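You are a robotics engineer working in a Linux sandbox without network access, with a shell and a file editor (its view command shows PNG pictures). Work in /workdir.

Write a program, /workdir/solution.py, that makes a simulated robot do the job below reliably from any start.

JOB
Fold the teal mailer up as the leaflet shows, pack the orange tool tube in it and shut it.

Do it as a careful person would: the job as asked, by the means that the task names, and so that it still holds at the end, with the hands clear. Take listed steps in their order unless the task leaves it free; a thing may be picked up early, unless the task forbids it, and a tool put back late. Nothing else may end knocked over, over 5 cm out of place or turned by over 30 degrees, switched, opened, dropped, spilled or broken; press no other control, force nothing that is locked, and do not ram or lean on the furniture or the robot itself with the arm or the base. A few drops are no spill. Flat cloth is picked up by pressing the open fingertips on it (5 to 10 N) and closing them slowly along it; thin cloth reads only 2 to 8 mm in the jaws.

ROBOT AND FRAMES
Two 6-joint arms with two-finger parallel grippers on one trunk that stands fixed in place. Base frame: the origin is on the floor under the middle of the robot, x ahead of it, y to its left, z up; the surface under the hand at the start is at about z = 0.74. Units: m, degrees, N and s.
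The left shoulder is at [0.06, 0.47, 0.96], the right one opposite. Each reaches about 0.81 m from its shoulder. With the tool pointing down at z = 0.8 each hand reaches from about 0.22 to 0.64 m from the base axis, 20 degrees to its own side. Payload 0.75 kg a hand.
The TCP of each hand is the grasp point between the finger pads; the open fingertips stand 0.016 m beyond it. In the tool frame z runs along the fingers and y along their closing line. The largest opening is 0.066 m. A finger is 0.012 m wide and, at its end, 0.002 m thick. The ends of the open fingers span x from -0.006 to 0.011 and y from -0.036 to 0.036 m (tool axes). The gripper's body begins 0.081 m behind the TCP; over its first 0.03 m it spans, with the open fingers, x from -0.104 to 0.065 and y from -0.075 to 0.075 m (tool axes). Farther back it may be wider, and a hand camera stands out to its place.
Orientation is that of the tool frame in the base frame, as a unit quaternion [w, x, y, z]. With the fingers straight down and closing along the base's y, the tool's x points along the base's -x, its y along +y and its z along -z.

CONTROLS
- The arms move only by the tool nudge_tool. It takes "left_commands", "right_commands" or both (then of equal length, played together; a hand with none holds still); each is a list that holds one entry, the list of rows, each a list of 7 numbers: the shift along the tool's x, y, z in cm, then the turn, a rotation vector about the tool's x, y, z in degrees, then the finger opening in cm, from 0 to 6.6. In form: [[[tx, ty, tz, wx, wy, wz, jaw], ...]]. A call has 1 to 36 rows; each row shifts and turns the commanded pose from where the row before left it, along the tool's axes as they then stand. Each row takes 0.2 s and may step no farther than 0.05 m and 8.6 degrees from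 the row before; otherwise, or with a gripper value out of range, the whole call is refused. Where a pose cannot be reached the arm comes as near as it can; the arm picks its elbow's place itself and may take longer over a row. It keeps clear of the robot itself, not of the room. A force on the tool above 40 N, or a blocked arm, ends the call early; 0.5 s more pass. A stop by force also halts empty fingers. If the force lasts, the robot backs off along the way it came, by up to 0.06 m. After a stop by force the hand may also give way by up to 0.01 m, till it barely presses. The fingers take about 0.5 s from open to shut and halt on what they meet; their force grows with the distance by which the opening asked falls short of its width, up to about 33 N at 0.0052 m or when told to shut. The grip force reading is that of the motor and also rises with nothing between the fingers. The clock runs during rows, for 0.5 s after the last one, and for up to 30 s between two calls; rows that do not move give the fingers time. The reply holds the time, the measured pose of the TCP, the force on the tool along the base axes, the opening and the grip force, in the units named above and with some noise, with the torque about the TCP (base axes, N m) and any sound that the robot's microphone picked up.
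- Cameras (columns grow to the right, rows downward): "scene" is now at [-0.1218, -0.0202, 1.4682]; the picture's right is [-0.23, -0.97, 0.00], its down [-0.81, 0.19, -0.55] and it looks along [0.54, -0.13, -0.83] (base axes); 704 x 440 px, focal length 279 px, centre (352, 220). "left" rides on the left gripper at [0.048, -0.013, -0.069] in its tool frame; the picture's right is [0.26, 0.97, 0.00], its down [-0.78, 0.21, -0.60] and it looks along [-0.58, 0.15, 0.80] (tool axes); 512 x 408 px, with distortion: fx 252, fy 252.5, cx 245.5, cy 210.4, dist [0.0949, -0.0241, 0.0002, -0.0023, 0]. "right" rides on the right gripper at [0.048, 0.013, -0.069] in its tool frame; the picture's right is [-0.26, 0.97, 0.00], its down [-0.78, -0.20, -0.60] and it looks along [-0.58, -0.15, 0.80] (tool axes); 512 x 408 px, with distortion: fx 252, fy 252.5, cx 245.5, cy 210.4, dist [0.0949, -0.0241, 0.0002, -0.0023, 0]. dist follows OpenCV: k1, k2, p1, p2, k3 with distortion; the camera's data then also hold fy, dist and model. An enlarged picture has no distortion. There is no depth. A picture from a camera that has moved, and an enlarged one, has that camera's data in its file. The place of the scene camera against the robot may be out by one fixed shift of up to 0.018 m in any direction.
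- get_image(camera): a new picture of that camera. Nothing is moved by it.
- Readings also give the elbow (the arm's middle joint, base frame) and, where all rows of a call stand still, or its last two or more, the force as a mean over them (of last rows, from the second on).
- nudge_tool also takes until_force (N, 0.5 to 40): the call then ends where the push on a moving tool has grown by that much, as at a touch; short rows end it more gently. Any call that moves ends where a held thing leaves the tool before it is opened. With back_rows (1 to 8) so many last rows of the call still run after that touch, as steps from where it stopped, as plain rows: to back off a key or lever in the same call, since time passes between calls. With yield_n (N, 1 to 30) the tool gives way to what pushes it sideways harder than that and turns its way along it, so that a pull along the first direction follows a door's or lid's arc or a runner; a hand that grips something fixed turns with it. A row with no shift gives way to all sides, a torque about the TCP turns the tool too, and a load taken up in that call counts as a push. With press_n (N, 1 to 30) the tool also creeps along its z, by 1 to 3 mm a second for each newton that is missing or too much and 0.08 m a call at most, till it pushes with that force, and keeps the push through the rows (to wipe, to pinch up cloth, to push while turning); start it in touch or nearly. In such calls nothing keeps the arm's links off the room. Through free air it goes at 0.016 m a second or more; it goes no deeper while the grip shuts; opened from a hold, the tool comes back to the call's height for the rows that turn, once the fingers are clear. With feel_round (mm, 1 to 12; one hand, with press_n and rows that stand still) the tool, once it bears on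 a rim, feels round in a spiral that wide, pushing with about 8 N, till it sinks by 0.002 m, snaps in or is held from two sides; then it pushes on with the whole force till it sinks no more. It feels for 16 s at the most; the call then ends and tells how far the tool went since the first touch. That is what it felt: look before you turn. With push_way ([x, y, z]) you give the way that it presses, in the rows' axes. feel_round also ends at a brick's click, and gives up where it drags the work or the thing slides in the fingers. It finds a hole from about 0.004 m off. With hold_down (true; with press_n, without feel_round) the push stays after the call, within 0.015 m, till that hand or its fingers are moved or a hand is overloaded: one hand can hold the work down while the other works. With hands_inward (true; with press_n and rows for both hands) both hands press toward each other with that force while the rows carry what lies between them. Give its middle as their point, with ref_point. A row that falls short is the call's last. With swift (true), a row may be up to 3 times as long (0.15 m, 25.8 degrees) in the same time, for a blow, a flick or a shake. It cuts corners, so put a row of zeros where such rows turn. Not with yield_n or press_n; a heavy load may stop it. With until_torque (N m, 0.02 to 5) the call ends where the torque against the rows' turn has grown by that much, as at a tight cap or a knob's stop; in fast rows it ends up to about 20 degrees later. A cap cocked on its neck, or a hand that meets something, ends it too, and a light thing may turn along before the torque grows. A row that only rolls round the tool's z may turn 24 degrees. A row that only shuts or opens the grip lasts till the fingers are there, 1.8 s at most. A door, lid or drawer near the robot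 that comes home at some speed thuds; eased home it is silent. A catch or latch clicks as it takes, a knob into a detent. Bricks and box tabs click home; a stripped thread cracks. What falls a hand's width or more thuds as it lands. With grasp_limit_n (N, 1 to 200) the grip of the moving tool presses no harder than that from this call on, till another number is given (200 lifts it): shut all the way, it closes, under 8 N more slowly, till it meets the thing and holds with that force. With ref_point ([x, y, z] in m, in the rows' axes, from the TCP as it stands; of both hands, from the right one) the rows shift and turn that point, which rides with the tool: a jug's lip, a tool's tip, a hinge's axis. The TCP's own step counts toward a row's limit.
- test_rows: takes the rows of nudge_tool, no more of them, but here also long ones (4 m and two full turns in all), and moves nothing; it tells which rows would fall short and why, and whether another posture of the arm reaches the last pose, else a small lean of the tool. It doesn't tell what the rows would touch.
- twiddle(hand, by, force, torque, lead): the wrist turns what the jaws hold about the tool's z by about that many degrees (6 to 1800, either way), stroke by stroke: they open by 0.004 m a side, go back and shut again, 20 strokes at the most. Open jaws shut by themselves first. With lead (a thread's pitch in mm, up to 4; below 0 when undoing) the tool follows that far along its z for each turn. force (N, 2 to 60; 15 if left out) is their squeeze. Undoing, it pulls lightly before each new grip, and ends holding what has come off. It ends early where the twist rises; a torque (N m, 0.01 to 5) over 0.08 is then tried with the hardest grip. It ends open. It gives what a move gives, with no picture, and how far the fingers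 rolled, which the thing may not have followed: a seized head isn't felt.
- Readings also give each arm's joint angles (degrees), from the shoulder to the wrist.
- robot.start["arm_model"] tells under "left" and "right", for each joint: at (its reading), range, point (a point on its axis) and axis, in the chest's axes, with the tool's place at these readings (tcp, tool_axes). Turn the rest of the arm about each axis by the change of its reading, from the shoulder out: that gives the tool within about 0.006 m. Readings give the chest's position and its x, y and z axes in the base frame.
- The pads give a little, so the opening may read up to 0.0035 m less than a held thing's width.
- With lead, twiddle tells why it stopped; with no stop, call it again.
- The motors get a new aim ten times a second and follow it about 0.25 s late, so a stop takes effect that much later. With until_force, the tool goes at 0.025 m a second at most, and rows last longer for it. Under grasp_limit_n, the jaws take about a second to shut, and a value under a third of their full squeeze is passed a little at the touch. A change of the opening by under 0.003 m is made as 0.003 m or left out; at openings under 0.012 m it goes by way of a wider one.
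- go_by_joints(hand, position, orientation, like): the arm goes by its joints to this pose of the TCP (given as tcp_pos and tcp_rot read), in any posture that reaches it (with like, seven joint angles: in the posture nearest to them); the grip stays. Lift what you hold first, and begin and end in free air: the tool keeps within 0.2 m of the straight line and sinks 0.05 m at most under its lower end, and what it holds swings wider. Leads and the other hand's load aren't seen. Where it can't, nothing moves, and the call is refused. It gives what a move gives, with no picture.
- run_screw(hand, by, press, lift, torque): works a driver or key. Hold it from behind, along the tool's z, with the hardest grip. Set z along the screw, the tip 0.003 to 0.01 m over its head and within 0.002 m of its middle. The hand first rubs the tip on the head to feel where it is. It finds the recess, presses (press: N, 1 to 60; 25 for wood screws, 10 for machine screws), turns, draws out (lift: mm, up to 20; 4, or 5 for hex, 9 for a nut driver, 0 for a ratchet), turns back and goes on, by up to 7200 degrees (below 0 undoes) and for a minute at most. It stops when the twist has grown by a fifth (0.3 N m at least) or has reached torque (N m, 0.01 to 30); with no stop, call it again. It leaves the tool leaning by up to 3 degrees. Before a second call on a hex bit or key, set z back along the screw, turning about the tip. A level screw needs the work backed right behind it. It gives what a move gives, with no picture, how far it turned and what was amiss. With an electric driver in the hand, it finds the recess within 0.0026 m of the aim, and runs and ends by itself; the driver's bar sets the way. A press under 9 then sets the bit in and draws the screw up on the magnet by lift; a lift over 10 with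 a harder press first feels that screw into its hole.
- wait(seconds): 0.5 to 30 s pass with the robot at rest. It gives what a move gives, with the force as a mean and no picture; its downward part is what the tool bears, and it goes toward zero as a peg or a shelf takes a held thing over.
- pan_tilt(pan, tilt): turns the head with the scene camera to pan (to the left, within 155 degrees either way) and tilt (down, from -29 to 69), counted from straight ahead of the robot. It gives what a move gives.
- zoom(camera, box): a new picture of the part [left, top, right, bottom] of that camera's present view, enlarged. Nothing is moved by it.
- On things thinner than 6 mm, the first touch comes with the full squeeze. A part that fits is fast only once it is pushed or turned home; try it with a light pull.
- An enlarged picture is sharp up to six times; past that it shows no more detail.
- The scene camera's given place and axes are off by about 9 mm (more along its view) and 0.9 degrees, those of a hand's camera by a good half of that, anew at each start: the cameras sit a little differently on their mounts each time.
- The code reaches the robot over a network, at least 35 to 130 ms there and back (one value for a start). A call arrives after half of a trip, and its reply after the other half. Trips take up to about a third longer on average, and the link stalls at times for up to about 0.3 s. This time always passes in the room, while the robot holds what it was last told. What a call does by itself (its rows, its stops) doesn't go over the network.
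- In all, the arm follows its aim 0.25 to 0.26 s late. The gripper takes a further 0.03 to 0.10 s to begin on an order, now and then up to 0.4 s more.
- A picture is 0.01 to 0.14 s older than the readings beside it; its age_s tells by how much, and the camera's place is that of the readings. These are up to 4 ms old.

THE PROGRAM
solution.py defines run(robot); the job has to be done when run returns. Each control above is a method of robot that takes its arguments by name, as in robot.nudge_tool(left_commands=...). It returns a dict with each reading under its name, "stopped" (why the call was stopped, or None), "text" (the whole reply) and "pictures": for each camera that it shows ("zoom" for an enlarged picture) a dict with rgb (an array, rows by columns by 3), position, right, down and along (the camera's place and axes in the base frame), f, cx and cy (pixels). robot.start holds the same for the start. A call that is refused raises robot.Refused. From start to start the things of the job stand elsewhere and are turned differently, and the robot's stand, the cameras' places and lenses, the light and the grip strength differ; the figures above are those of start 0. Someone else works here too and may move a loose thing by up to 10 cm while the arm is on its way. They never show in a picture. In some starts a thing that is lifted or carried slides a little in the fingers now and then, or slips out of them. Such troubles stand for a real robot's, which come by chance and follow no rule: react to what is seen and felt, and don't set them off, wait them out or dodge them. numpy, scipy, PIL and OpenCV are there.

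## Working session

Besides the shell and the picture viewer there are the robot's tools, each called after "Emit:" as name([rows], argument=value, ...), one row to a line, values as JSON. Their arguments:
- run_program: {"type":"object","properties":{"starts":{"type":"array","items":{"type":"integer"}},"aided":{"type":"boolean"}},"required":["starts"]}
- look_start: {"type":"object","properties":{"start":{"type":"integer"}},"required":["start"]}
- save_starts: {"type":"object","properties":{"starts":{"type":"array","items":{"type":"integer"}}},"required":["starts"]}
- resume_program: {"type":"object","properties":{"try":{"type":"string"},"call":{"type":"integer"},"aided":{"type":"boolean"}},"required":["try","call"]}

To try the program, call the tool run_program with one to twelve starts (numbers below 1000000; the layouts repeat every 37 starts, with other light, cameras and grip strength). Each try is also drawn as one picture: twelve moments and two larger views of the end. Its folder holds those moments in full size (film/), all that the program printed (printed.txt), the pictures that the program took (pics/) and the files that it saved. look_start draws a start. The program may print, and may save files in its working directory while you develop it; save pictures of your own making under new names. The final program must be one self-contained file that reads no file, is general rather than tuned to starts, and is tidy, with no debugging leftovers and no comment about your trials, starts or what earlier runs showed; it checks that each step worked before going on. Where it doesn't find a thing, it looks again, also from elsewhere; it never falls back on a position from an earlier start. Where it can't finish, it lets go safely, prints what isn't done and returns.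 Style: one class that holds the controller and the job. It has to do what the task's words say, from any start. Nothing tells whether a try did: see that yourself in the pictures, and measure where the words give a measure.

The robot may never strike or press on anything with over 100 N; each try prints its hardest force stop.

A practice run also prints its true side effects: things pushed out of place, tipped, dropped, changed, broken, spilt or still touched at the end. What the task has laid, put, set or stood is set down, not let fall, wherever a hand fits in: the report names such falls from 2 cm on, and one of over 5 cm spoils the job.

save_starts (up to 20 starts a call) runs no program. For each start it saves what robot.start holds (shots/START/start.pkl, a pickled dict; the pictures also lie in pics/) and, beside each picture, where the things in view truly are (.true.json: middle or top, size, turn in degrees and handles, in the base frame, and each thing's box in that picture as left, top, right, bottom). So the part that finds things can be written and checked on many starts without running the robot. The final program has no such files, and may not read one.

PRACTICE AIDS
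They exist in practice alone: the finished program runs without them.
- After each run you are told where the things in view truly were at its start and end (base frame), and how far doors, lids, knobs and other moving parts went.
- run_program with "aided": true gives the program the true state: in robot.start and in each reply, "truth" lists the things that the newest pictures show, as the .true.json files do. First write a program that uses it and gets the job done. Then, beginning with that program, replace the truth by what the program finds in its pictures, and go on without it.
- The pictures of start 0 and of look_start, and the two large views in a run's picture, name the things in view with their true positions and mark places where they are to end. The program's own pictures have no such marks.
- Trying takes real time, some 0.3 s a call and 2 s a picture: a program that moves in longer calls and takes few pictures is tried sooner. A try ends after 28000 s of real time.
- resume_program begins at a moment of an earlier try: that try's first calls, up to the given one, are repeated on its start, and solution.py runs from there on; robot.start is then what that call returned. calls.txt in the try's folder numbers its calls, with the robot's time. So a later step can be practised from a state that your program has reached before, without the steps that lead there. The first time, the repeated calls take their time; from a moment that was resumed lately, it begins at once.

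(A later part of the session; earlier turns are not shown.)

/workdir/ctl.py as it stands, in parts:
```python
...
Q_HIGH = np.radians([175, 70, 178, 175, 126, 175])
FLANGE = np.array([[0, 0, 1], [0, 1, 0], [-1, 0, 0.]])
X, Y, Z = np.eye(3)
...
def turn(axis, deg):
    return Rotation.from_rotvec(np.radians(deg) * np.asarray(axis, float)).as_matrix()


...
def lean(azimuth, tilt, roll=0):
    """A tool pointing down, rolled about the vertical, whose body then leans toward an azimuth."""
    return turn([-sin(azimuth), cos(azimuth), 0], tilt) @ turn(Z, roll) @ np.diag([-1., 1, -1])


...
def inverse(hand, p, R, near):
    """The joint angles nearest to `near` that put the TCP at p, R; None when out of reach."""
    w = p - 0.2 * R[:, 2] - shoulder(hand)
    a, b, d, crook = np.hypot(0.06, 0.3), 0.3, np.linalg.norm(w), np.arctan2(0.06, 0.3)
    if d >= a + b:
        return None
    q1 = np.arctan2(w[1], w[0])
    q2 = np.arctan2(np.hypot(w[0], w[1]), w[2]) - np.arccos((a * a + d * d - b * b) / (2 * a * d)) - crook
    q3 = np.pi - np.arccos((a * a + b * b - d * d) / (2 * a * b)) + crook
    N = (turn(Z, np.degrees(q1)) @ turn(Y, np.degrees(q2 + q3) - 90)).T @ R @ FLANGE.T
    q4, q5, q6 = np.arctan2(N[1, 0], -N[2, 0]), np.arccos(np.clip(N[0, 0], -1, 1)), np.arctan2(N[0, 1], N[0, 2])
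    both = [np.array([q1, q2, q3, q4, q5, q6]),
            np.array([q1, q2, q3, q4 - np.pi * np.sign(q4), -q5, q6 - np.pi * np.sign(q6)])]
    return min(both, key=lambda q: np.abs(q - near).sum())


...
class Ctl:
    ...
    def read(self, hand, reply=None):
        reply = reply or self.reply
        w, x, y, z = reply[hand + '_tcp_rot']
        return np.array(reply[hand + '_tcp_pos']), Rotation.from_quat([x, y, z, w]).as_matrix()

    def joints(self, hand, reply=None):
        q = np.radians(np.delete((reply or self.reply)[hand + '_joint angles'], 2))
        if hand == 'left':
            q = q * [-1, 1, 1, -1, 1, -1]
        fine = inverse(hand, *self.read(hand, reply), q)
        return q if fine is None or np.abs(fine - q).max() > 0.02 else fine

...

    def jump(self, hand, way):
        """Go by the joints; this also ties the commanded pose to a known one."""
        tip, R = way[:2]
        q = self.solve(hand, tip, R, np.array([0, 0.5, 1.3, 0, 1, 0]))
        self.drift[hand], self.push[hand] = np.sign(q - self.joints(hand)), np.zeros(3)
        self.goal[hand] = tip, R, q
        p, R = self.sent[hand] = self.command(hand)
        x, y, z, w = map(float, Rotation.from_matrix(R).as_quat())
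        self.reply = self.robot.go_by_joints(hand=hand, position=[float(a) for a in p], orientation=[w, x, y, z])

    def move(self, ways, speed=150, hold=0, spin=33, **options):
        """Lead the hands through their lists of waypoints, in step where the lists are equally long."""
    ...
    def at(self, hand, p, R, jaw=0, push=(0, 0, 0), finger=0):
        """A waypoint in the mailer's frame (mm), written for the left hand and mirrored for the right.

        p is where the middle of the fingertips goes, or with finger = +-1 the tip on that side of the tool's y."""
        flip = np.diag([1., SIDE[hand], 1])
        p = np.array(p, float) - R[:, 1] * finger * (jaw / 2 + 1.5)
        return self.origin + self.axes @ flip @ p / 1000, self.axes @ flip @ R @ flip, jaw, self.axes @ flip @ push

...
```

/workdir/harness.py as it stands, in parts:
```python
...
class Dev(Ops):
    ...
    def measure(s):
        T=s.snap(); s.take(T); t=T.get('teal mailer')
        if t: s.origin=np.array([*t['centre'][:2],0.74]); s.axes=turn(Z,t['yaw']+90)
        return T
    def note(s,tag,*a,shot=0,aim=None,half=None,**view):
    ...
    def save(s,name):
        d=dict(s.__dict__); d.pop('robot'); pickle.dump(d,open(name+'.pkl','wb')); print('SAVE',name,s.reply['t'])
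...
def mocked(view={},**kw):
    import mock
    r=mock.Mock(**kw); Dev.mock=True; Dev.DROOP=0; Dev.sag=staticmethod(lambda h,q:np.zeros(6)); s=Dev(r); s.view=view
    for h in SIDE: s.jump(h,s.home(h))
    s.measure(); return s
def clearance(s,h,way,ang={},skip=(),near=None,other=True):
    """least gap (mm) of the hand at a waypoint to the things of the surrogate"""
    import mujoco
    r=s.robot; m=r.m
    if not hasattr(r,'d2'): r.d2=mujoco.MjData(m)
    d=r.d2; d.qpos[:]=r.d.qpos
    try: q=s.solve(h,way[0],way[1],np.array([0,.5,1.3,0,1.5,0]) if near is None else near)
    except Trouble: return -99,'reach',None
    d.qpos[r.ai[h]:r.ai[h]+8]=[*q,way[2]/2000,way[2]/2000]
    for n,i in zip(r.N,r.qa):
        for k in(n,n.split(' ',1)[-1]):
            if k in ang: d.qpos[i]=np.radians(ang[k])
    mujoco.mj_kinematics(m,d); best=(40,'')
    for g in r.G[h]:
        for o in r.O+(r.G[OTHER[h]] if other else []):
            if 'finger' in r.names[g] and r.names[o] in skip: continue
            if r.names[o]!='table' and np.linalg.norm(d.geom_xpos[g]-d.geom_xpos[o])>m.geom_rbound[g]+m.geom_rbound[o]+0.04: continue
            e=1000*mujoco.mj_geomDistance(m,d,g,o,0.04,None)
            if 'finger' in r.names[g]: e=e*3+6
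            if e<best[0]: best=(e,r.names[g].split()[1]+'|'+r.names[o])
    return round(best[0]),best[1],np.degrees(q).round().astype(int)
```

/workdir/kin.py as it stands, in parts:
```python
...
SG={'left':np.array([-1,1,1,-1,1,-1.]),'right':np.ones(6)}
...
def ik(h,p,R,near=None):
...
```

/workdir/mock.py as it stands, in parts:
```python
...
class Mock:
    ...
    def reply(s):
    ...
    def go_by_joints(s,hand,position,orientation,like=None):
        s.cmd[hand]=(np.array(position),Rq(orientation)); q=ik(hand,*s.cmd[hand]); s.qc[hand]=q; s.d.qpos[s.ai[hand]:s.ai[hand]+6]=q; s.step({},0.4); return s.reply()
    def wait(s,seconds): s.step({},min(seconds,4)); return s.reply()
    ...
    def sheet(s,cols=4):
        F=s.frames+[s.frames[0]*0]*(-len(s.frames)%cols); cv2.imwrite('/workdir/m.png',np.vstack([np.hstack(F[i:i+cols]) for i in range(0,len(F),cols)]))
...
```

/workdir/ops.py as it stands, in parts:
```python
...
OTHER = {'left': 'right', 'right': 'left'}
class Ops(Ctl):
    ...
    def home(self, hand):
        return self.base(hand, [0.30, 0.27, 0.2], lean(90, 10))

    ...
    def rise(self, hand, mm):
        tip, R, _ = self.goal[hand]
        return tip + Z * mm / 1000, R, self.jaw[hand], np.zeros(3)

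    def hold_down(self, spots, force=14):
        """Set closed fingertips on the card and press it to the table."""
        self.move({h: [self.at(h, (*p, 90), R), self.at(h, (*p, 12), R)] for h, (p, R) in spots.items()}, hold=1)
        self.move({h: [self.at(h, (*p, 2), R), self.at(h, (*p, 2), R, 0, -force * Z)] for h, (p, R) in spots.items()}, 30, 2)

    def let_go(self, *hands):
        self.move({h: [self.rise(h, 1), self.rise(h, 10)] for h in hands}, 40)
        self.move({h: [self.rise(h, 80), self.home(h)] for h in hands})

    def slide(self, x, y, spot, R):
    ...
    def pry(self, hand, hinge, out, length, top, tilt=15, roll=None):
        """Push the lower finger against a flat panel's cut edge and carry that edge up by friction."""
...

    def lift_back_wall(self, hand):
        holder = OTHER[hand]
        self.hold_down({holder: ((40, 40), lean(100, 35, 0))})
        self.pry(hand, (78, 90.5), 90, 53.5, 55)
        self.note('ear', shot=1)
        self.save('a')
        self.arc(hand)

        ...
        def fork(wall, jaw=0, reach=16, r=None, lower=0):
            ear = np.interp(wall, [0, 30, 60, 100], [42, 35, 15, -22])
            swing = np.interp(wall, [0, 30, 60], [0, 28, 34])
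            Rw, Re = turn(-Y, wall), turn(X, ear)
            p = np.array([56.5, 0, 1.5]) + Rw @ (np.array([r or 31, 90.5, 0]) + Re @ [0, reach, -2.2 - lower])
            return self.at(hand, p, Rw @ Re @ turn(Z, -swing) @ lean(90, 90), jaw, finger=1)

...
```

```bash
cd /workdir; python3 - <<'E'
t=open('ops.py').read()
i=t.index('    def lift_back_wall')
t=t[:i]+'''    def fork(self, hand, wall, r, v, jaw, ear, swing, lag=0, behind=2):
        """The outer fingertip behind the back wall at that angle, the hand reaching in from the side."""
        p = np.array([56.5, 0, 1.5]) + turn(-Y, wall) @ [r, v, -behind]
        return self.at(hand, p, turn(-Y, wall - lag) @ turn(X, ear) @ turn(Z, -swing) @ lean(90, 90), jaw, finger=1)

    def lift_back_wall(self, hand):
        holder = OTHER[hand]
        self.hold_down({holder: ((15, 25), lean(110, 35, 70))})
        self.pry(hand, (78, 90.5), 90, 53.5, 55)
        self.note('ear', shot=1)
        self.save('a')
        R = lean(90, 52)
        self.move({hand: [self.at(hand, (92, 160, 12), R, 66, finger=1), self.at(hand, (92, 140, 5), R, 66, finger=1),
                          self.at(hand, (92, 102, 5), R, 66, finger=1)]}, 60)
        self.note('under', shot=1)
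        way = lambda a: self.fork(hand, a, 38, np.interp(a, [0, 30], [101, 96]), 66, np.interp(a, [0, 90], [38, 20]),
                                  np.interp(a, [0, 70], [0, 28]), 0.2 * a, -3)
        for a0, a1 in ((0, 30), (30, 60), (60, 95)):
            self.move({hand: [way(a) for a in np.linspace(a0, a1, 4)[1:]]}, 40, 1, 25)
            self.note(f'arc {a1}', shot=1)
        self.reply = self.robot.wait(seconds=4)
        self.move({hand: [way(a) for a in (80, 60, 40)]}, 60)
        self.move({hand: [self.fork(hand, 40, 45, 170, 66, 30, 16, 8, -25)]})
        self.note('out', shot=1)
        self.move({hand: [self.rise(hand, 80), self.home(hand)]})
        self.let_go(holder)
        self.note('end', shot=1)

    def overfold_back_wall(self, hand, rest, top):
        holder = OTHER[hand]
        self.hold_down({holder: ((-40, 72), lean(100, 48, 100))})
        def way(a, v=80, r=41, behind=2):
            return self.fork(hand, a, r, v, np.interp(a, [70, 110], [45, 20]), np.interp(a, [45, 70, 120], [15, 3, -15]), 33,
                             np.interp(a, [100, 147], [0, 17]), behind)
        self.jump(hand, self.home(hand), flipped=True)
        start = way(rest, 175, 90, 0)
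        self.jump(hand, (start[0] + 0.08 * Z, *start[1:]), flipped=True)
        self.move({hand: [start, way(rest, 150, 70, 2), way(rest, 80, 41, 9)]}, 80)
        self.note('behind', shot=1)
        for a0, a1 in ((rest, 90), (90, 120), (120, top)):
            self.move({hand: [way(a) for a in np.linspace(a0, a1, 5)[1:]]}, 40, 1, 25)
            self.note(f'arc {a1}', shot=1)
        self.reply = self.robot.wait(seconds=8)
        self.move({hand: [way(a) for a in np.linspace(top, 78, 7)[1:]]}, 60)
        self.note('back', shot=1)
        self.move({hand: [way(78, 160, 85)]})
        self.move({hand: [self.rise(hand, 80)]})
        self.jump(hand, self.home(hand))
        self.let_go(holder)
        self.note('end', shot=1)
'''
open('ops.py','w').write(t)
t=open('ctl.py').read()
t=t.replace("def jump(self, hand, way):","def jump(self, hand, way, flipped=False):").replace("np.array([0, 0.5, 1.3, 0, 1, 0]))\n","np.array([0, 0.5, 1.3, 0, -20 if flipped else 20, 0]))\n")
t=t.replace("""        self.reply = self.robot.go_by_joints(hand=hand, position=[float(a) for a in p], orientation=[w, x, y, z])""","""        like = np.insert(np.degrees(q) * READ_SIGN[hand], 2, 0)
        self.reply = self.robot.go_by_joints(hand=hand, position=[float(a) for a in p], orientation=[w, x, y, z],
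                                             like=[float(a) for a in like])""")
t=t.replace("""        q = np.radians(np.delete((reply or self.reply)[hand + '_joint angles'], 2))
        if hand == 'left':
            q = q * [-1, 1, 1, -1, 1, -1]
""","""        q = np.radians(np.delete((reply or self.reply)[hand + '_joint angles'], 2)) * READ_SIGN[hand]
""").replace("FLANGE = np","READ_SIGN = {'left': np.array([-1, 1, 1, -1, 1, -1]), 'right': np.ones(6)}\nFLANGE = np")
t=t.replace("    return min(both, key=lambda q: np.abs(q - near).sum())","    return min(both, key=lambda q: np.abs(q - near).sum())")
open('ctl.py','w').write(t)
t=open('mock.py').read()
t=t.replace("q=ik(hand,*s.cmd[hand]);","q=ik(hand,*s.cmd[hand],np.radians(np.delete(like,2))*SG[hand]);")
open('mock.py','w').write(t)
E
cat > m1.py <<'E'
from harness import *
s=mocked(dict(az=150,el=25,half=0.27),x=0.28)
s.save=lambda n:0
try:
    s.lift_back_wall('left')
    s.robot.m.geom('leaflet').pos[0]=0.595
    s.slide(0.37,0,(-5,150),lean(90,25)); s.note('slid'); s.measure()
    s.overfold_back_wall('left',s.ang['back wall'],147)
finally: s.robot.sheet(); print(s.reply['t'])
E
python3 m1.py 2>&1 | tail -22 | cut -c1-330
```

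```text
pry 0.1 3.4 |  | M[1 2 0] 0 t0 lerr[0 4 1] rerr[2 5 4] [floor|R f1 26.0N] [L f1|table 19.8N] [L back ear|L f1 6.7N] NEAR [R rail|deck 0]
top  | lbe=18 | M[1 2 0] -0 t0 lerr[-1 -3  3] rerr[2 6 4] [floor|R f1 22.9N] [L back ear|L f1 5.1N] NEAR [R rail|deck 2]
ear  | lbe=18 | M[1 2 0] -0 t0 rerr[2 6 4] [floor|R f1 21.6N] NEAR [R rail|deck 2]
under  | lbe=32 | M[1 2 0] -0 t0 rerr[2 6 4] [floor|R f1 21.5N] [L back ear|L f1 0.6N] NEAR [R rail|deck 2]
arc 30  | bw=23 lbe=60 l=-3 row=1 | M[1 2 0] -0 t0 lerr[ 0  3 -2] rerr[2 6 4] [floor|R f1 21.4N] [L back ear|L f1 3.0N] NEAR [R rail|deck 2]
arc 60  | bw=49 lbe=67 l=-2 row=1 | M[1 2 0] -0 t0 lerr[ 2  3 -2] rerr[2 6 4] [floor|R f1 21.4N] [L back ear|L f1 2.8N] NEAR [R rail|deck 2]
arc 95  | bw=35 lbe=88 l=-3 row=1 | M[1 2 0] -0 t0 rerr[2 6 4] [floor|R f1 21.4N] [L back ear|L f1 4.0N] NEAR [R rail|deck 2]
out  | bw=25 lbe=53 l=-3 row=1 | M[1 2 0] -0 t0 rerr[2 7 4] [floor|R f1 21.3N] [L back ear|L f1 2.0N] NEAR [R rail|deck 2]
end  | bw=25 lbe=53 l=-3 | M[1 1 0] -0 t0 lerr[ 1 -1  6] [floor|R f1 21.2N] NEAR [R rail|deck 0]
slid  | bw=30 lbe=53 l=1 tf=1 | M[-14   0   0] -0 t0 [L f-1|L top 24.9N] [R f1|R top 27.2N] [L f1|L top 1.1N] [R f-1|R top 2.5N] [L f-1|L outer 16.2N] [R f1|R outer 11.5N] [leaflet|tuck flap 2.3N]
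behind  | bw=30 lbe=53 l=1 tf=1 | M[0 0 0] 0 t0 lerr[26 53 -7] rerr[2 0 7] [leaflet|tuck flap 0.1N] [R d405|table 53.8N] [leaflet|L d405 68.8N] NEAR [R d405|table -0] [L d405|leaflet -0] [L rail|table 3]
arc 90  | bw=26 lbe=53 l=-3 | M[-20 -17   0] 2 t0 lerr[ 4 -1  6] rerr[2 0 7] [leaflet|tuck flap 0.1N] [leaflet|L d405 46.8N] [R d405|table 47.5N] [L back ear|L f1 2.3N] [R d405|R inner 4.3N] [L back ear|L f-1 3.4N] NEAR [L rail|table 4] [L d405|leaflet -0] [R d405|table -0] [R d405|R inner -0]
arc 120  | bw=26 lbe=43 l=-3 | M[-20 -17   0] 3 t0 rerr[2 0 7] [R d405|table 45.6N] [R d405|R inner 0.9N] [L back ear|L f1 1.1N] [leaflet|tuck flap 0.4N] [L back ear|L f-1 0.6N] NEAR [R d405|table -0] [R d405|R inner -0]
arc 147  | bw=26 lbe=38 l=-3 | M[-20 -17   0] 3 t0 rerr[2 0 7] [R d405|table 44.9N] [R d405|R inner 0.3N] [leaflet|tuck flap 0.1N] [L back ear|L f1 0.5N] NEAR [R d405|table -0] [R d405|R inner -0] [L rail|L inner 7]
back  | bw=24 fw=-1 lbe=43 l=1 tf=1 | M[-21 -14   1] 1 t1 rerr[2 1 7] [R d405|table 43.7N] [L back ear|L f1 0.6N] [L f-1|L outer 2.9N] [R d405|R inner 0.8N] [leaflet|tuck flap 0.6N] NEAR [L rail|L inner 7] [R d405|table -0] [R d405|R inner 0]
end  | bw=25 lbe=53 l=-3 | M[-21 -11   0] 1 t0 lerr[-3  1  2] [leaflet|tuck flap 0.3N] [R d405|table 43.2N] NEAR [R d405|table -0] [R d405|R inner 4]
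85.8999999999812
```

View /workdir/m.png

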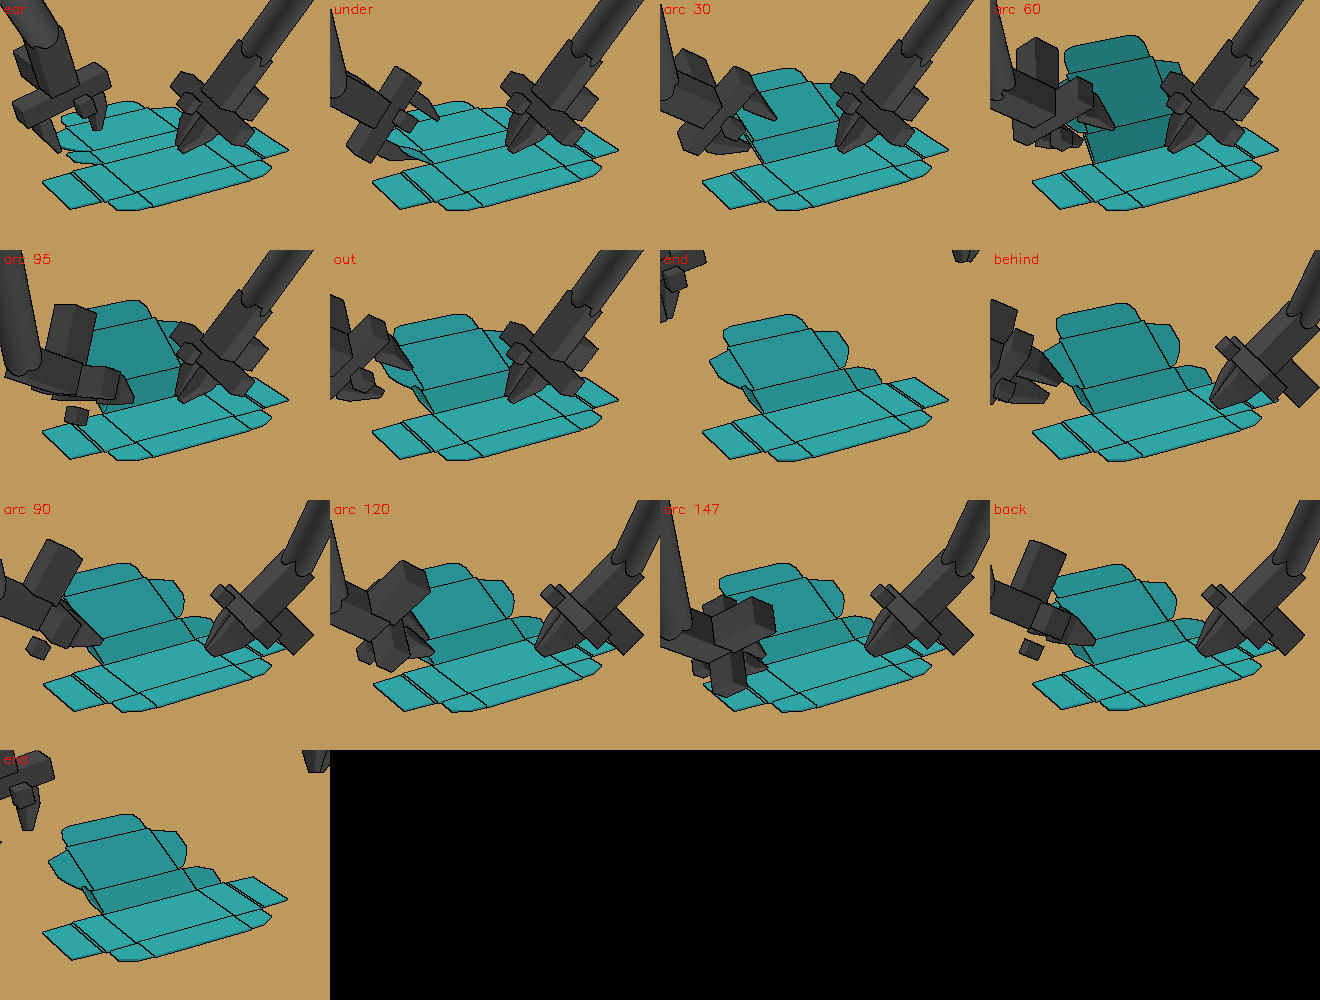

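```bash
cd /workdir; cat >> harness.py <<'E'
def search(s,h,cases,azs,tilts,rolls,jaw=0,finger=0,n=6,skip=('floor',),other=False):
    res=[]
    for az in azs:
      for tilt in tilts:
        for roll in rolls:
            c=min((clearance(s,h,s.at(h,p,lean(az,tilt,roll),jaw,finger=finger),ang,skip,other=other) for p,ang in cases),key=lambda c:c[0])
            if c[2] is not None and abs(c[2][[3,5]]).max()<160 and abs(c[2][4])>20 and c[2][2]>45: res.append((c[0],az,tilt,roll,c[1],c[2]))
    res.sort(key=lambda r:-r[0])
    for r in res[:n]: print('  ',*r)
E
cat > m1.py <<'E'
from harness import *
s=mocked(dict(az=150,el=25,half=0.27),x=0.28)
for u in(0,15):
    print(u); search(s,'right',[((u,25,5),{'back wall':a}) for a in(60,80,95)],range(70,151,15),range(10,50,7),range(-180,180,20),skip=('floor','table'),n=4)
s=mocked(dict(az=150,el=25,half=0.27),x=0.355,y=0.02,yaw=35,ang={'back wall':55})
print('holder B')
for p in((-48,60,5),(-95,50,5)):
    search(s,'right',[(p,{'back wall':a}) for a in(120,135,147)],range(90,200,15),range(20,56,7),range(-180,180,20),skip=('floor','table','front wall'),n=4)
for a,r in((52,62),(70,52),(90,47),(147,45)):
    print('pusher',a); search(s,'left',[(np.array([56.5,0,1.5])+turn(-Y,a)@[r,30,-6],{'back wall':a})],range(-15,61,15),range(20,70,8),range(-180,180,20),skip=('back wall','lid'),n=4)
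E
time python3 m1.py
```

```text
0
   2 115 45 40 rail|deck [ 62  35 121  -5 -21 108]
   0 115 17 -160 cam|right lid wing [ 64  36 100   1  27 -96]
   0 130 17 -160 d405|deck [ 66  36 100 -10  28 -86]
   0 145 10 -160 wrist|lid [ 66  39  91  -8  41 -88]
15
   0 130 45 40 rail|right lid wing [ 67  36 119  34 -21  70]
   -3 100 17 -180 cam|lid [  60   37   98   12   30 -129]
   -4 100 10 -180 cam|lid [  61   40   91    5   40 -122]
   -4 115 10 -180 cam|lid [  62   39   91    1   39 -118]
holder B
   9 135 55 -20 cam|table [ 43  40 117 -53 -39  47]
   5 150 55 0 rail|tuck flap [ 49  39 122 -22 -37  39]
   1 135 48 -20 rail|tuck flap [ 44  38 115 -62 -29  58]
   0 120 55 -40 rail|right outer wall [ 38  43 109 -80 -44  54]
   15 150 48 0 rail|deck [ 54  33 128 -16 -30  37]
   14 135 48 -80 cam|table [ 48  34 125 -48 -32 -15]
   14 135 48 0 rail|table [ 47  35 125 -49 -32  66]
   9 135 55 -20 cam|table [ 46  38 127 -43 -43  38]
pusher 52
   0 0 20 -180 cam|tuck flap [-38  47  69 -20  71 114]
   0 0 52 0 rail|leaflet [-28  64  51 -45  94 -55]
   0 30 60 0 rail|tuck flap [-24  51  84 -67  70 -19]
   -1 15 20 -180 cam|tuck flap [-38  43  76 -22  63 118]
pusher 70
   9 15 68 -140 d405|tuck flap [-26  60  68 -64  87 105]
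   8 0 68 100 rail|table [ -27   70   48  -57  102 -153]
   7 15 68 -100 rail|tuck flap [-26  61  67 -64  87  65]
   6 0 60 0 d405|table [-29  66  50 -51  97 -54]
pusher 90
   38 0 60 -140 rail|table [-31  64  54 -52  95  86]
   37 0 60 -180 d405|tuck flap [-31  63  56 -52  94 127]
   34 0 60 160 cam|table [-30  62  56 -52  94 147]
   32 15 60 -140 rail|left lid wing [-29  54  74 -60  80 103]
pusher 147
   40 -15 20 -180  [-47  49  68 -19  72 105]
   40 -15 20 -160  [-47  49  68 -19  72  85]
   40 -15 20 -140  [-47  49  67 -19  72  65]
   40 -15 20 -120  [-47  50  67 -19  73  45]
real	0m7.989s
user	0m7.771s
sys	0m0.132s
```

```bash
cd /workdir; sed -i "s/            if e<best\[0\]: best/            if e<best[0] and e not in(0,6): best/" harness.py
cat > m1.py <<'E'
from harness import *
s=mocked(dict(az=150,el=25,half=0.27),x=0.28)
for p in((-10,30,5),(-10,50,5),(5,50,5)):
    print(p); search(s,'right',[(p,{'back wall':a}) for a in(60,75,85)],range(60,131,10),range(20,56,5),range(-100,100,15),skip=('floor','table'),n=4)
s=mocked(dict(az=150,el=25,half=0.27),x=0.375,ang={'back wall':55})
print('holder B')
for p in((-45,72,5),(-30,72,5),(-95,50,5)):
    print(p);search(s,'right',[(p,{'back wall':a}) for a in(100,110,120,130,140)],range(80,170,10),range(20,56,5),range(-180,180,15),skip=('floor','table','front wall'),n=4)
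E
time python3 m1.py
```

```text
(-10, 30, 5)
   7 90 45 35 d405|right back ear [ 53  36 118 115  28 -21]
   7 100 45 35 rail|deck [ 57  35 121 138  25 -43]
   5 90 40 35 d405|right lid wing [ 54  35 116 103  23  -7]
   -1 90 50 35 rail|right outer wall [ 52  38 120 123  35 -30]
(-10, 50, 5)
   8 90 40 35 rail|lid [ 53  34 120 106  24 -12]
   8 90 45 35 rail|lid [ 51  35 121 117  30 -25]
   7 80 45 20 rail|right lid wing [ 48  37 117  98  34 -21]
   7 90 45 20 rail|right inner wall [ 51  35 121 116  30 -39]
(5, 50, 5)
   7 100 45 20 rail|right inner wall [ 53  34 123 133  26 -56]
   7 100 45 35 rail|right inner wall [ 53  35 123 134  26 -42]
   7 110 45 35 rail|right inner wall [ 57  34 125 -22 -24 116]
   6 90 45 20 d405|right lid wing [ 49  36 119 112  30 -36]
holder B
(-45, 72, 5)
   17 140 50 -15 cam|table [ 63  36 124  35 -32  10]
   16 130 50 -15 d405|right lid wing [ 58  35 126  12 -31  30]
   15 130 50 -30 d405|tuck flap [ 59  35 126  13 -31  15]
   14 140 45 -15 d405|tuck flap [ 62  34 122  41 -24   3]
(-30, 72, 5)
   13 140 50 -15 d405|right lid wing [ 61  36 123  32 -31  10]
   11 150 55 0 cam|table [ 66  39 121  49 -40  12]
   9 140 55 -15 cam|table [ 62  38 124  29 -39  15]
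   9 150 50 0 rail|tuck flap [ 65  37 120  54 -33   6]
(-95, 50, 5)
   0 100 50 -45 d405|tuck flap [ 53  36 125 -39 -33  51]
   0 100 55 -45 rail|deck [ 52  38 126 -35 -41  46]
   0 110 50 30 rail|table [ 57  35 127 -18 -33 107]
   -1 90 55 -75 rail|right lid wing [ 48  39 123 -54 -42  34]
real	0m20.840s
user	0m20.248s
sys	0m0.113s
```

```bash
cd /workdir && ls && wc -l *.py && cat ctl.py
```

```text
__pycache__
cal.pkl
core.py
ctl.py
dev.py
flat.png
harness.py
kin.py
last.sh
m.png
m1.py
mock.py
mont.py
o.txt
ops.py
pics
plot.py
runs
shots
solution.py
start0
t1.py
t2.py
t3.py
t4.py
t5.py
t6.py
t7.py
t8.py
vis.py
  124 core.py
  201 ctl.py
   72 dev.py
   76 harness.py
   31 kin.py
    8 m1.py
  134 mock.py
   14 mont.py
  112 ops.py
    5 plot.py
    6 solution.py
   29 t1.py
   25 t2.py
   39 t3.py
   16 t4.py
   38 t5.py
   12 t6.py
   16 t7.py
   15 t8.py
   59 vis.py
 1032 total
import numpy as np
from scipy.spatial.transform import Rotation

SIDE = {'left': 1, 'right': -1}
TABLE = 0.74
TIP = np.array([0.0047, 0, 0.016])           # middle of the fingertips, tool frame
SERVO = np.array([130, 220, 250, 35, 125, 10.])   # joint stiffness, N m / rad
Q_LOW = np.radians([-175, -104, 2, -175, -105, -175])
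Q_HIGH = np.radians([175, 70, 178, 175, 126, 175])
READ_SIGN = {'left': np.array([-1, 1, 1, -1, 1, -1]), 'right': np.ones(6)}
FLANGE = np.array([[0, 0, 1], [0, 1, 0], [-1, 0, 0.]])
X, Y, Z = np.eye(3)


def cos(deg):
    return np.cos(np.radians(deg))


def sin(deg):
    return np.sin(np.radians(deg))


def turn(axis, deg):
    return Rotation.from_rotvec(np.radians(deg) * np.asarray(axis, float)).as_matrix()


def rotvec(R):
    return Rotation.from_matrix(R).as_rotvec()


def lean(azimuth, tilt, roll=0):
    """A tool pointing down, rolled about the vertical, whose body then leans toward an azimuth."""
    return turn([-sin(azimuth), cos(azimuth), 0], tilt) @ turn(Z, roll) @ np.diag([-1., 1, -1])


def shoulder(hand):
    return np.array([0.06, 0.47 * SIDE[hand], 0.96])


def forward(hand, q):
    """TCP position and axes, and each joint's axis and a point on it."""
    d = np.degrees(q)
    waist = turn(Z, d[0])
    upper = waist @ turn(Y, d[1])
    fore = upper @ turn(Y, d[2] - 90)
    twist = fore @ turn(X, d[3])
    bend = twist @ turn(Y, d[4])
    elbow = shoulder(hand) + upper @ [0.06, 0, 0.3]
    wrist = elbow + 0.3 * fore[:, 0]
    axes = np.array([Z, upper[:, 1], fore[:, 1], fore[:, 0], twist[:, 1], bend[:, 0]])
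    points = np.array([shoulder(hand), shoulder(hand), elbow, wrist, wrist, wrist])
    return wrist + 0.2 * bend[:, 0], bend @ turn(X, d[5]) @ FLANGE, axes, points


def inverse(hand, p, R, near):
    """The joint angles nearest to `near` that put the TCP at p, R; None when out of reach."""
    w = p - 0.2 * R[:, 2] - shoulder(hand)
    a, b, d, crook = np.hypot(0.06, 0.3), 0.3, np.linalg.norm(w), np.arctan2(0.06, 0.3)
    if d >= a + b:
        return None
    q1 = np.arctan2(w[1], w[0])
    q2 = np.arctan2(np.hypot(w[0], w[1]), w[2]) - np.arccos((a * a + d * d - b * b) / (2 * a * d)) - crook
    q3 = np.pi - np.arccos((a * a + b * b - d * d) / (2 * a * b)) + crook
    N = (turn(Z, np.degrees(q1)) @ turn(Y, np.degrees(q2 + q3) - 90)).T @ R @ FLANGE.T
    q4, q5, q6 = np.arctan2(N[1, 0], -N[2, 0]), np.arccos(np.clip(N[0, 0], -1, 1)), np.arctan2(N[0, 1], N[0, 2])
    both = [np.array([q1, q2, q3, q4, q5, q6]),
            np.array([q1, q2, q3, q4 - np.pi * np.sign(q4), -q5, q6 - np.pi * np.sign(q6)])]
    return min(both, key=lambda q: np.abs(q - near).sum())


class Trouble(Exception):
    """A step went wrong."""


class Ctl:
    def __init__(self, robot):
        self.robot, self.reply = robot, robot.start
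        self.offset = {h: np.zeros(6) for h in SIDE}     # true minus read joint angles
        self.shift = {h: np.zeros(3) for h in SIDE}      # true minus modelled fingertip place
        self.jaw = {h: 66. for h in SIDE}
        self.sent, self.goal, self.push, self.drift, self.trim = {}, {}, {}, {}, {}
        self.origin, self.axes = np.array([0.3, 0, TABLE]), np.eye(3)    # the mailer's frame
        self.resync()

    # ------------------------------------------------------------------ arms

    def read(self, hand, reply=None):
        reply = reply or self.reply
        w, x, y, z = reply[hand + '_tcp_rot']
        return np.array(reply[hand + '_tcp_pos']), Rotation.from_quat([x, y, z, w]).as_matrix()

    def joints(self, hand, reply=None):
        q = np.radians(np.delete((reply or self.reply)[hand + '_joint angles'], 2)) * READ_SIGN[hand]
        fine = inverse(hand, *self.read(hand, reply), q)
        return q if fine is None or np.abs(fine - q).max() > 0.02 else fine

    @staticmethod
    def sag(hand, q):
        """The unread twist of the last joint under the weight of the gripper's bracket."""
        _, R, axes, _ = forward(hand, q)
        return np.radians([0, 0, 0, 0, 0, -5.5 * axes[5] @ np.cross(-0.034 * R[:, 0], -4.12 * Z)])

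    def true_pose(self, hand):
        q = self.joints(hand)
        p, R = forward(hand, q + self.offset[hand] + self.sag(hand, q))[:2]
        return p + self.shift[hand] + R @ TIP, R

    def solve(self, hand, tip, R, near):
        q = inverse(hand, tip - R @ TIP - self.shift[hand], R, near)
        if q is None or (q < Q_LOW).any() or (q > Q_HIGH).any():
            raise Trouble(f'the {hand} hand cannot reach {tip.round(3)}')
        return q - self.offset[hand] - self.sag(hand, q)

    def resync(self):
        for h in SIDE:
            self.sent[h] = self.read(h)
            self.goal[h] = (*self.true_pose(h), self.joints(h))
            self.push[h], self.drift[h], self.trim[h] = np.zeros(3), np.zeros(6), np.zeros(6)

    def command(self, hand):
        """The pose to ask for, so that the soft, rubbing joints end at the goal and push as wanted."""
        tip, _, q = self.goal[hand]
        _, R, axes, points = forward(hand, q)
        moment = 0.88 * (points[2] - points[0]) + 1.44 * (points[3] - points[0]) + 0.103 * R[:, 2] - 0.014 * R[:, 0]
        load = 9.81 * np.cross(axes[1], Z) @ moment
        droop = np.array([-0.02, -0.175 * load, -0.35, 0.05, -0.17, -0.08])
        friction = self.drift[hand] * [0.12, 0.52 + 0.075 * load, 0.42, 0.15, 0.18, 0.15]
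        give = np.cross(axes, tip - points) @ self.push[hand] / SERVO
        return forward(hand, q + self.trim[hand] + np.radians(self.DROOP*droop + friction) + give)[:2]
    DROOP=1

    def row(self, hand):
        (p0, R0), (p, R) = self.sent[hand], self.command(hand)
        self.sent[hand] = p, R
        return [float(a) for a in (*(100 * R0.T @ (p - p0)), *np.degrees(rotvec(R0.T @ R)), self.jaw[hand] / 10)]

    def jump(self, hand, way, flipped=False):
        """Go by the joints; this also ties the commanded pose to a known one."""
        tip, R = way[:2]
        q = self.solve(hand, tip, R, np.array([0, 0.5, 1.3, 0, -20 if flipped else 20, 0]))
        self.drift[hand], self.push[hand] = np.sign(q - self.joints(hand)), np.zeros(3)
        self.goal[hand] = tip, R, q
        p, R = self.sent[hand] = self.command(hand)
        x, y, z, w = map(float, Rotation.from_matrix(R).as_quat())
        like = np.insert(np.degrees(q) * READ_SIGN[hand], 2, 0)
        self.reply = self.robot.go_by_joints(hand=hand, position=[float(a) for a in p], orientation=[w, x, y, z],
                                             like=[float(a) for a in like])

    def move(self, ways, speed=150, hold=0, spin=33, **options):
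        """Lead the hands through their lists of waypoints, in step where the lists are equally long."""
        legs = {}
        for h, way in ways.items():
            last, legs[h] = (*self.goal[h][:2], self.jaw[h], self.push[h]), []
            for point in way:
                twist = rotvec(last[1].T @ point[1])
                need = max(5000 * np.linalg.norm(point[0] - last[0]) / speed, 5 * np.degrees(np.linalg.norm(twist)) / spin,
                           np.linalg.norm(point[3] - last[3]) / 6, abs(point[2] - last[2]) / 22, 1)
                legs[h].append([last, point, twist, int(np.ceil(need - 1e-6))])
                last = point
        if len({len(leg) for leg in legs.values()}) == 1:
            for together in zip(*legs.values()):
                count = max(leg[3] for leg in together)
                for leg in together:
                    leg[3] = count
        steps = {h: [(a[0] + (b[0] - a[0]) * k, a[1] @ turn(twist, np.degrees(k)), a[2] + (b[2] - a[2]) * k,
                      a[3] + (b[3] - a[3]) * k, b[2]) for a, b, twist, n in legs[h] for k in np.arange(1, n + 1) / n]
                 for h in legs}
        total = max(map(len, steps.values())) + hold
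        for first in range(0, total, 36):
            rows = {h: [] for h in steps}
            for h in steps:
                for i in range(first, min(first + 36, total)):
                    tip, R, jaw, self.push[h], last_jaw = steps[h][min(i, len(steps[h]) - 1)]
                    q = self.solve(h, tip, R, self.goal[h][2])
                    self.drift[h] = np.clip(self.drift[h] + (q - self.goal[h][2]) / 0.002, -1, 1)
                    self.goal[h] = tip, R, q
                    if abs(jaw - last_jaw) < 3.5 or jaw < 12 and last_jaw < self.jaw[h]:
                        self.jaw[h] = last_jaw
                    elif abs(jaw - self.jaw[h]) > 3.5 and jaw >= 12:
                        self.jaw[h] = jaw
                    rows[h].append(self.row(h))
            self.reply = self.robot.nudge_tool(**{h + '_commands': [r] for h, r in rows.items()}, **options)
            if self.reply['stopped']:
                self.resync()
                raise Trouble(self.reply['stopped'])

    # ------------------------------------------------------ the mailer's frame

    def at(self, hand, p, R, jaw=0, push=(0, 0, 0), finger=0):
        """A waypoint in the mailer's frame (mm), written for the left hand and mirrored for the right.

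        p is where the middle of the fingertips goes, or with finger = +-1 the tip on that side of the tool's y."""
        flip = np.diag([1., SIDE[hand], 1])
        p = np.array(p, float) - R[:, 1] * finger * (jaw / 2 + 1.5)
        return self.origin + self.axes @ flip @ p / 1000, self.axes @ flip @ R @ flip, jaw, self.axes @ flip @ push

    def where(self, hand, finger=0):
        """The measured place of a fingertip, in the terms of at()."""
        tip, R = self.true_pose(hand)
        tip = tip + R[:, 1] * finger * SIDE[hand] * (self.reply[hand + '_grip_width'] / 2 + 0.0015)
        return 1000 * self.axes.T @ (tip - self.origin) * [1, SIDE[hand], 1]
```

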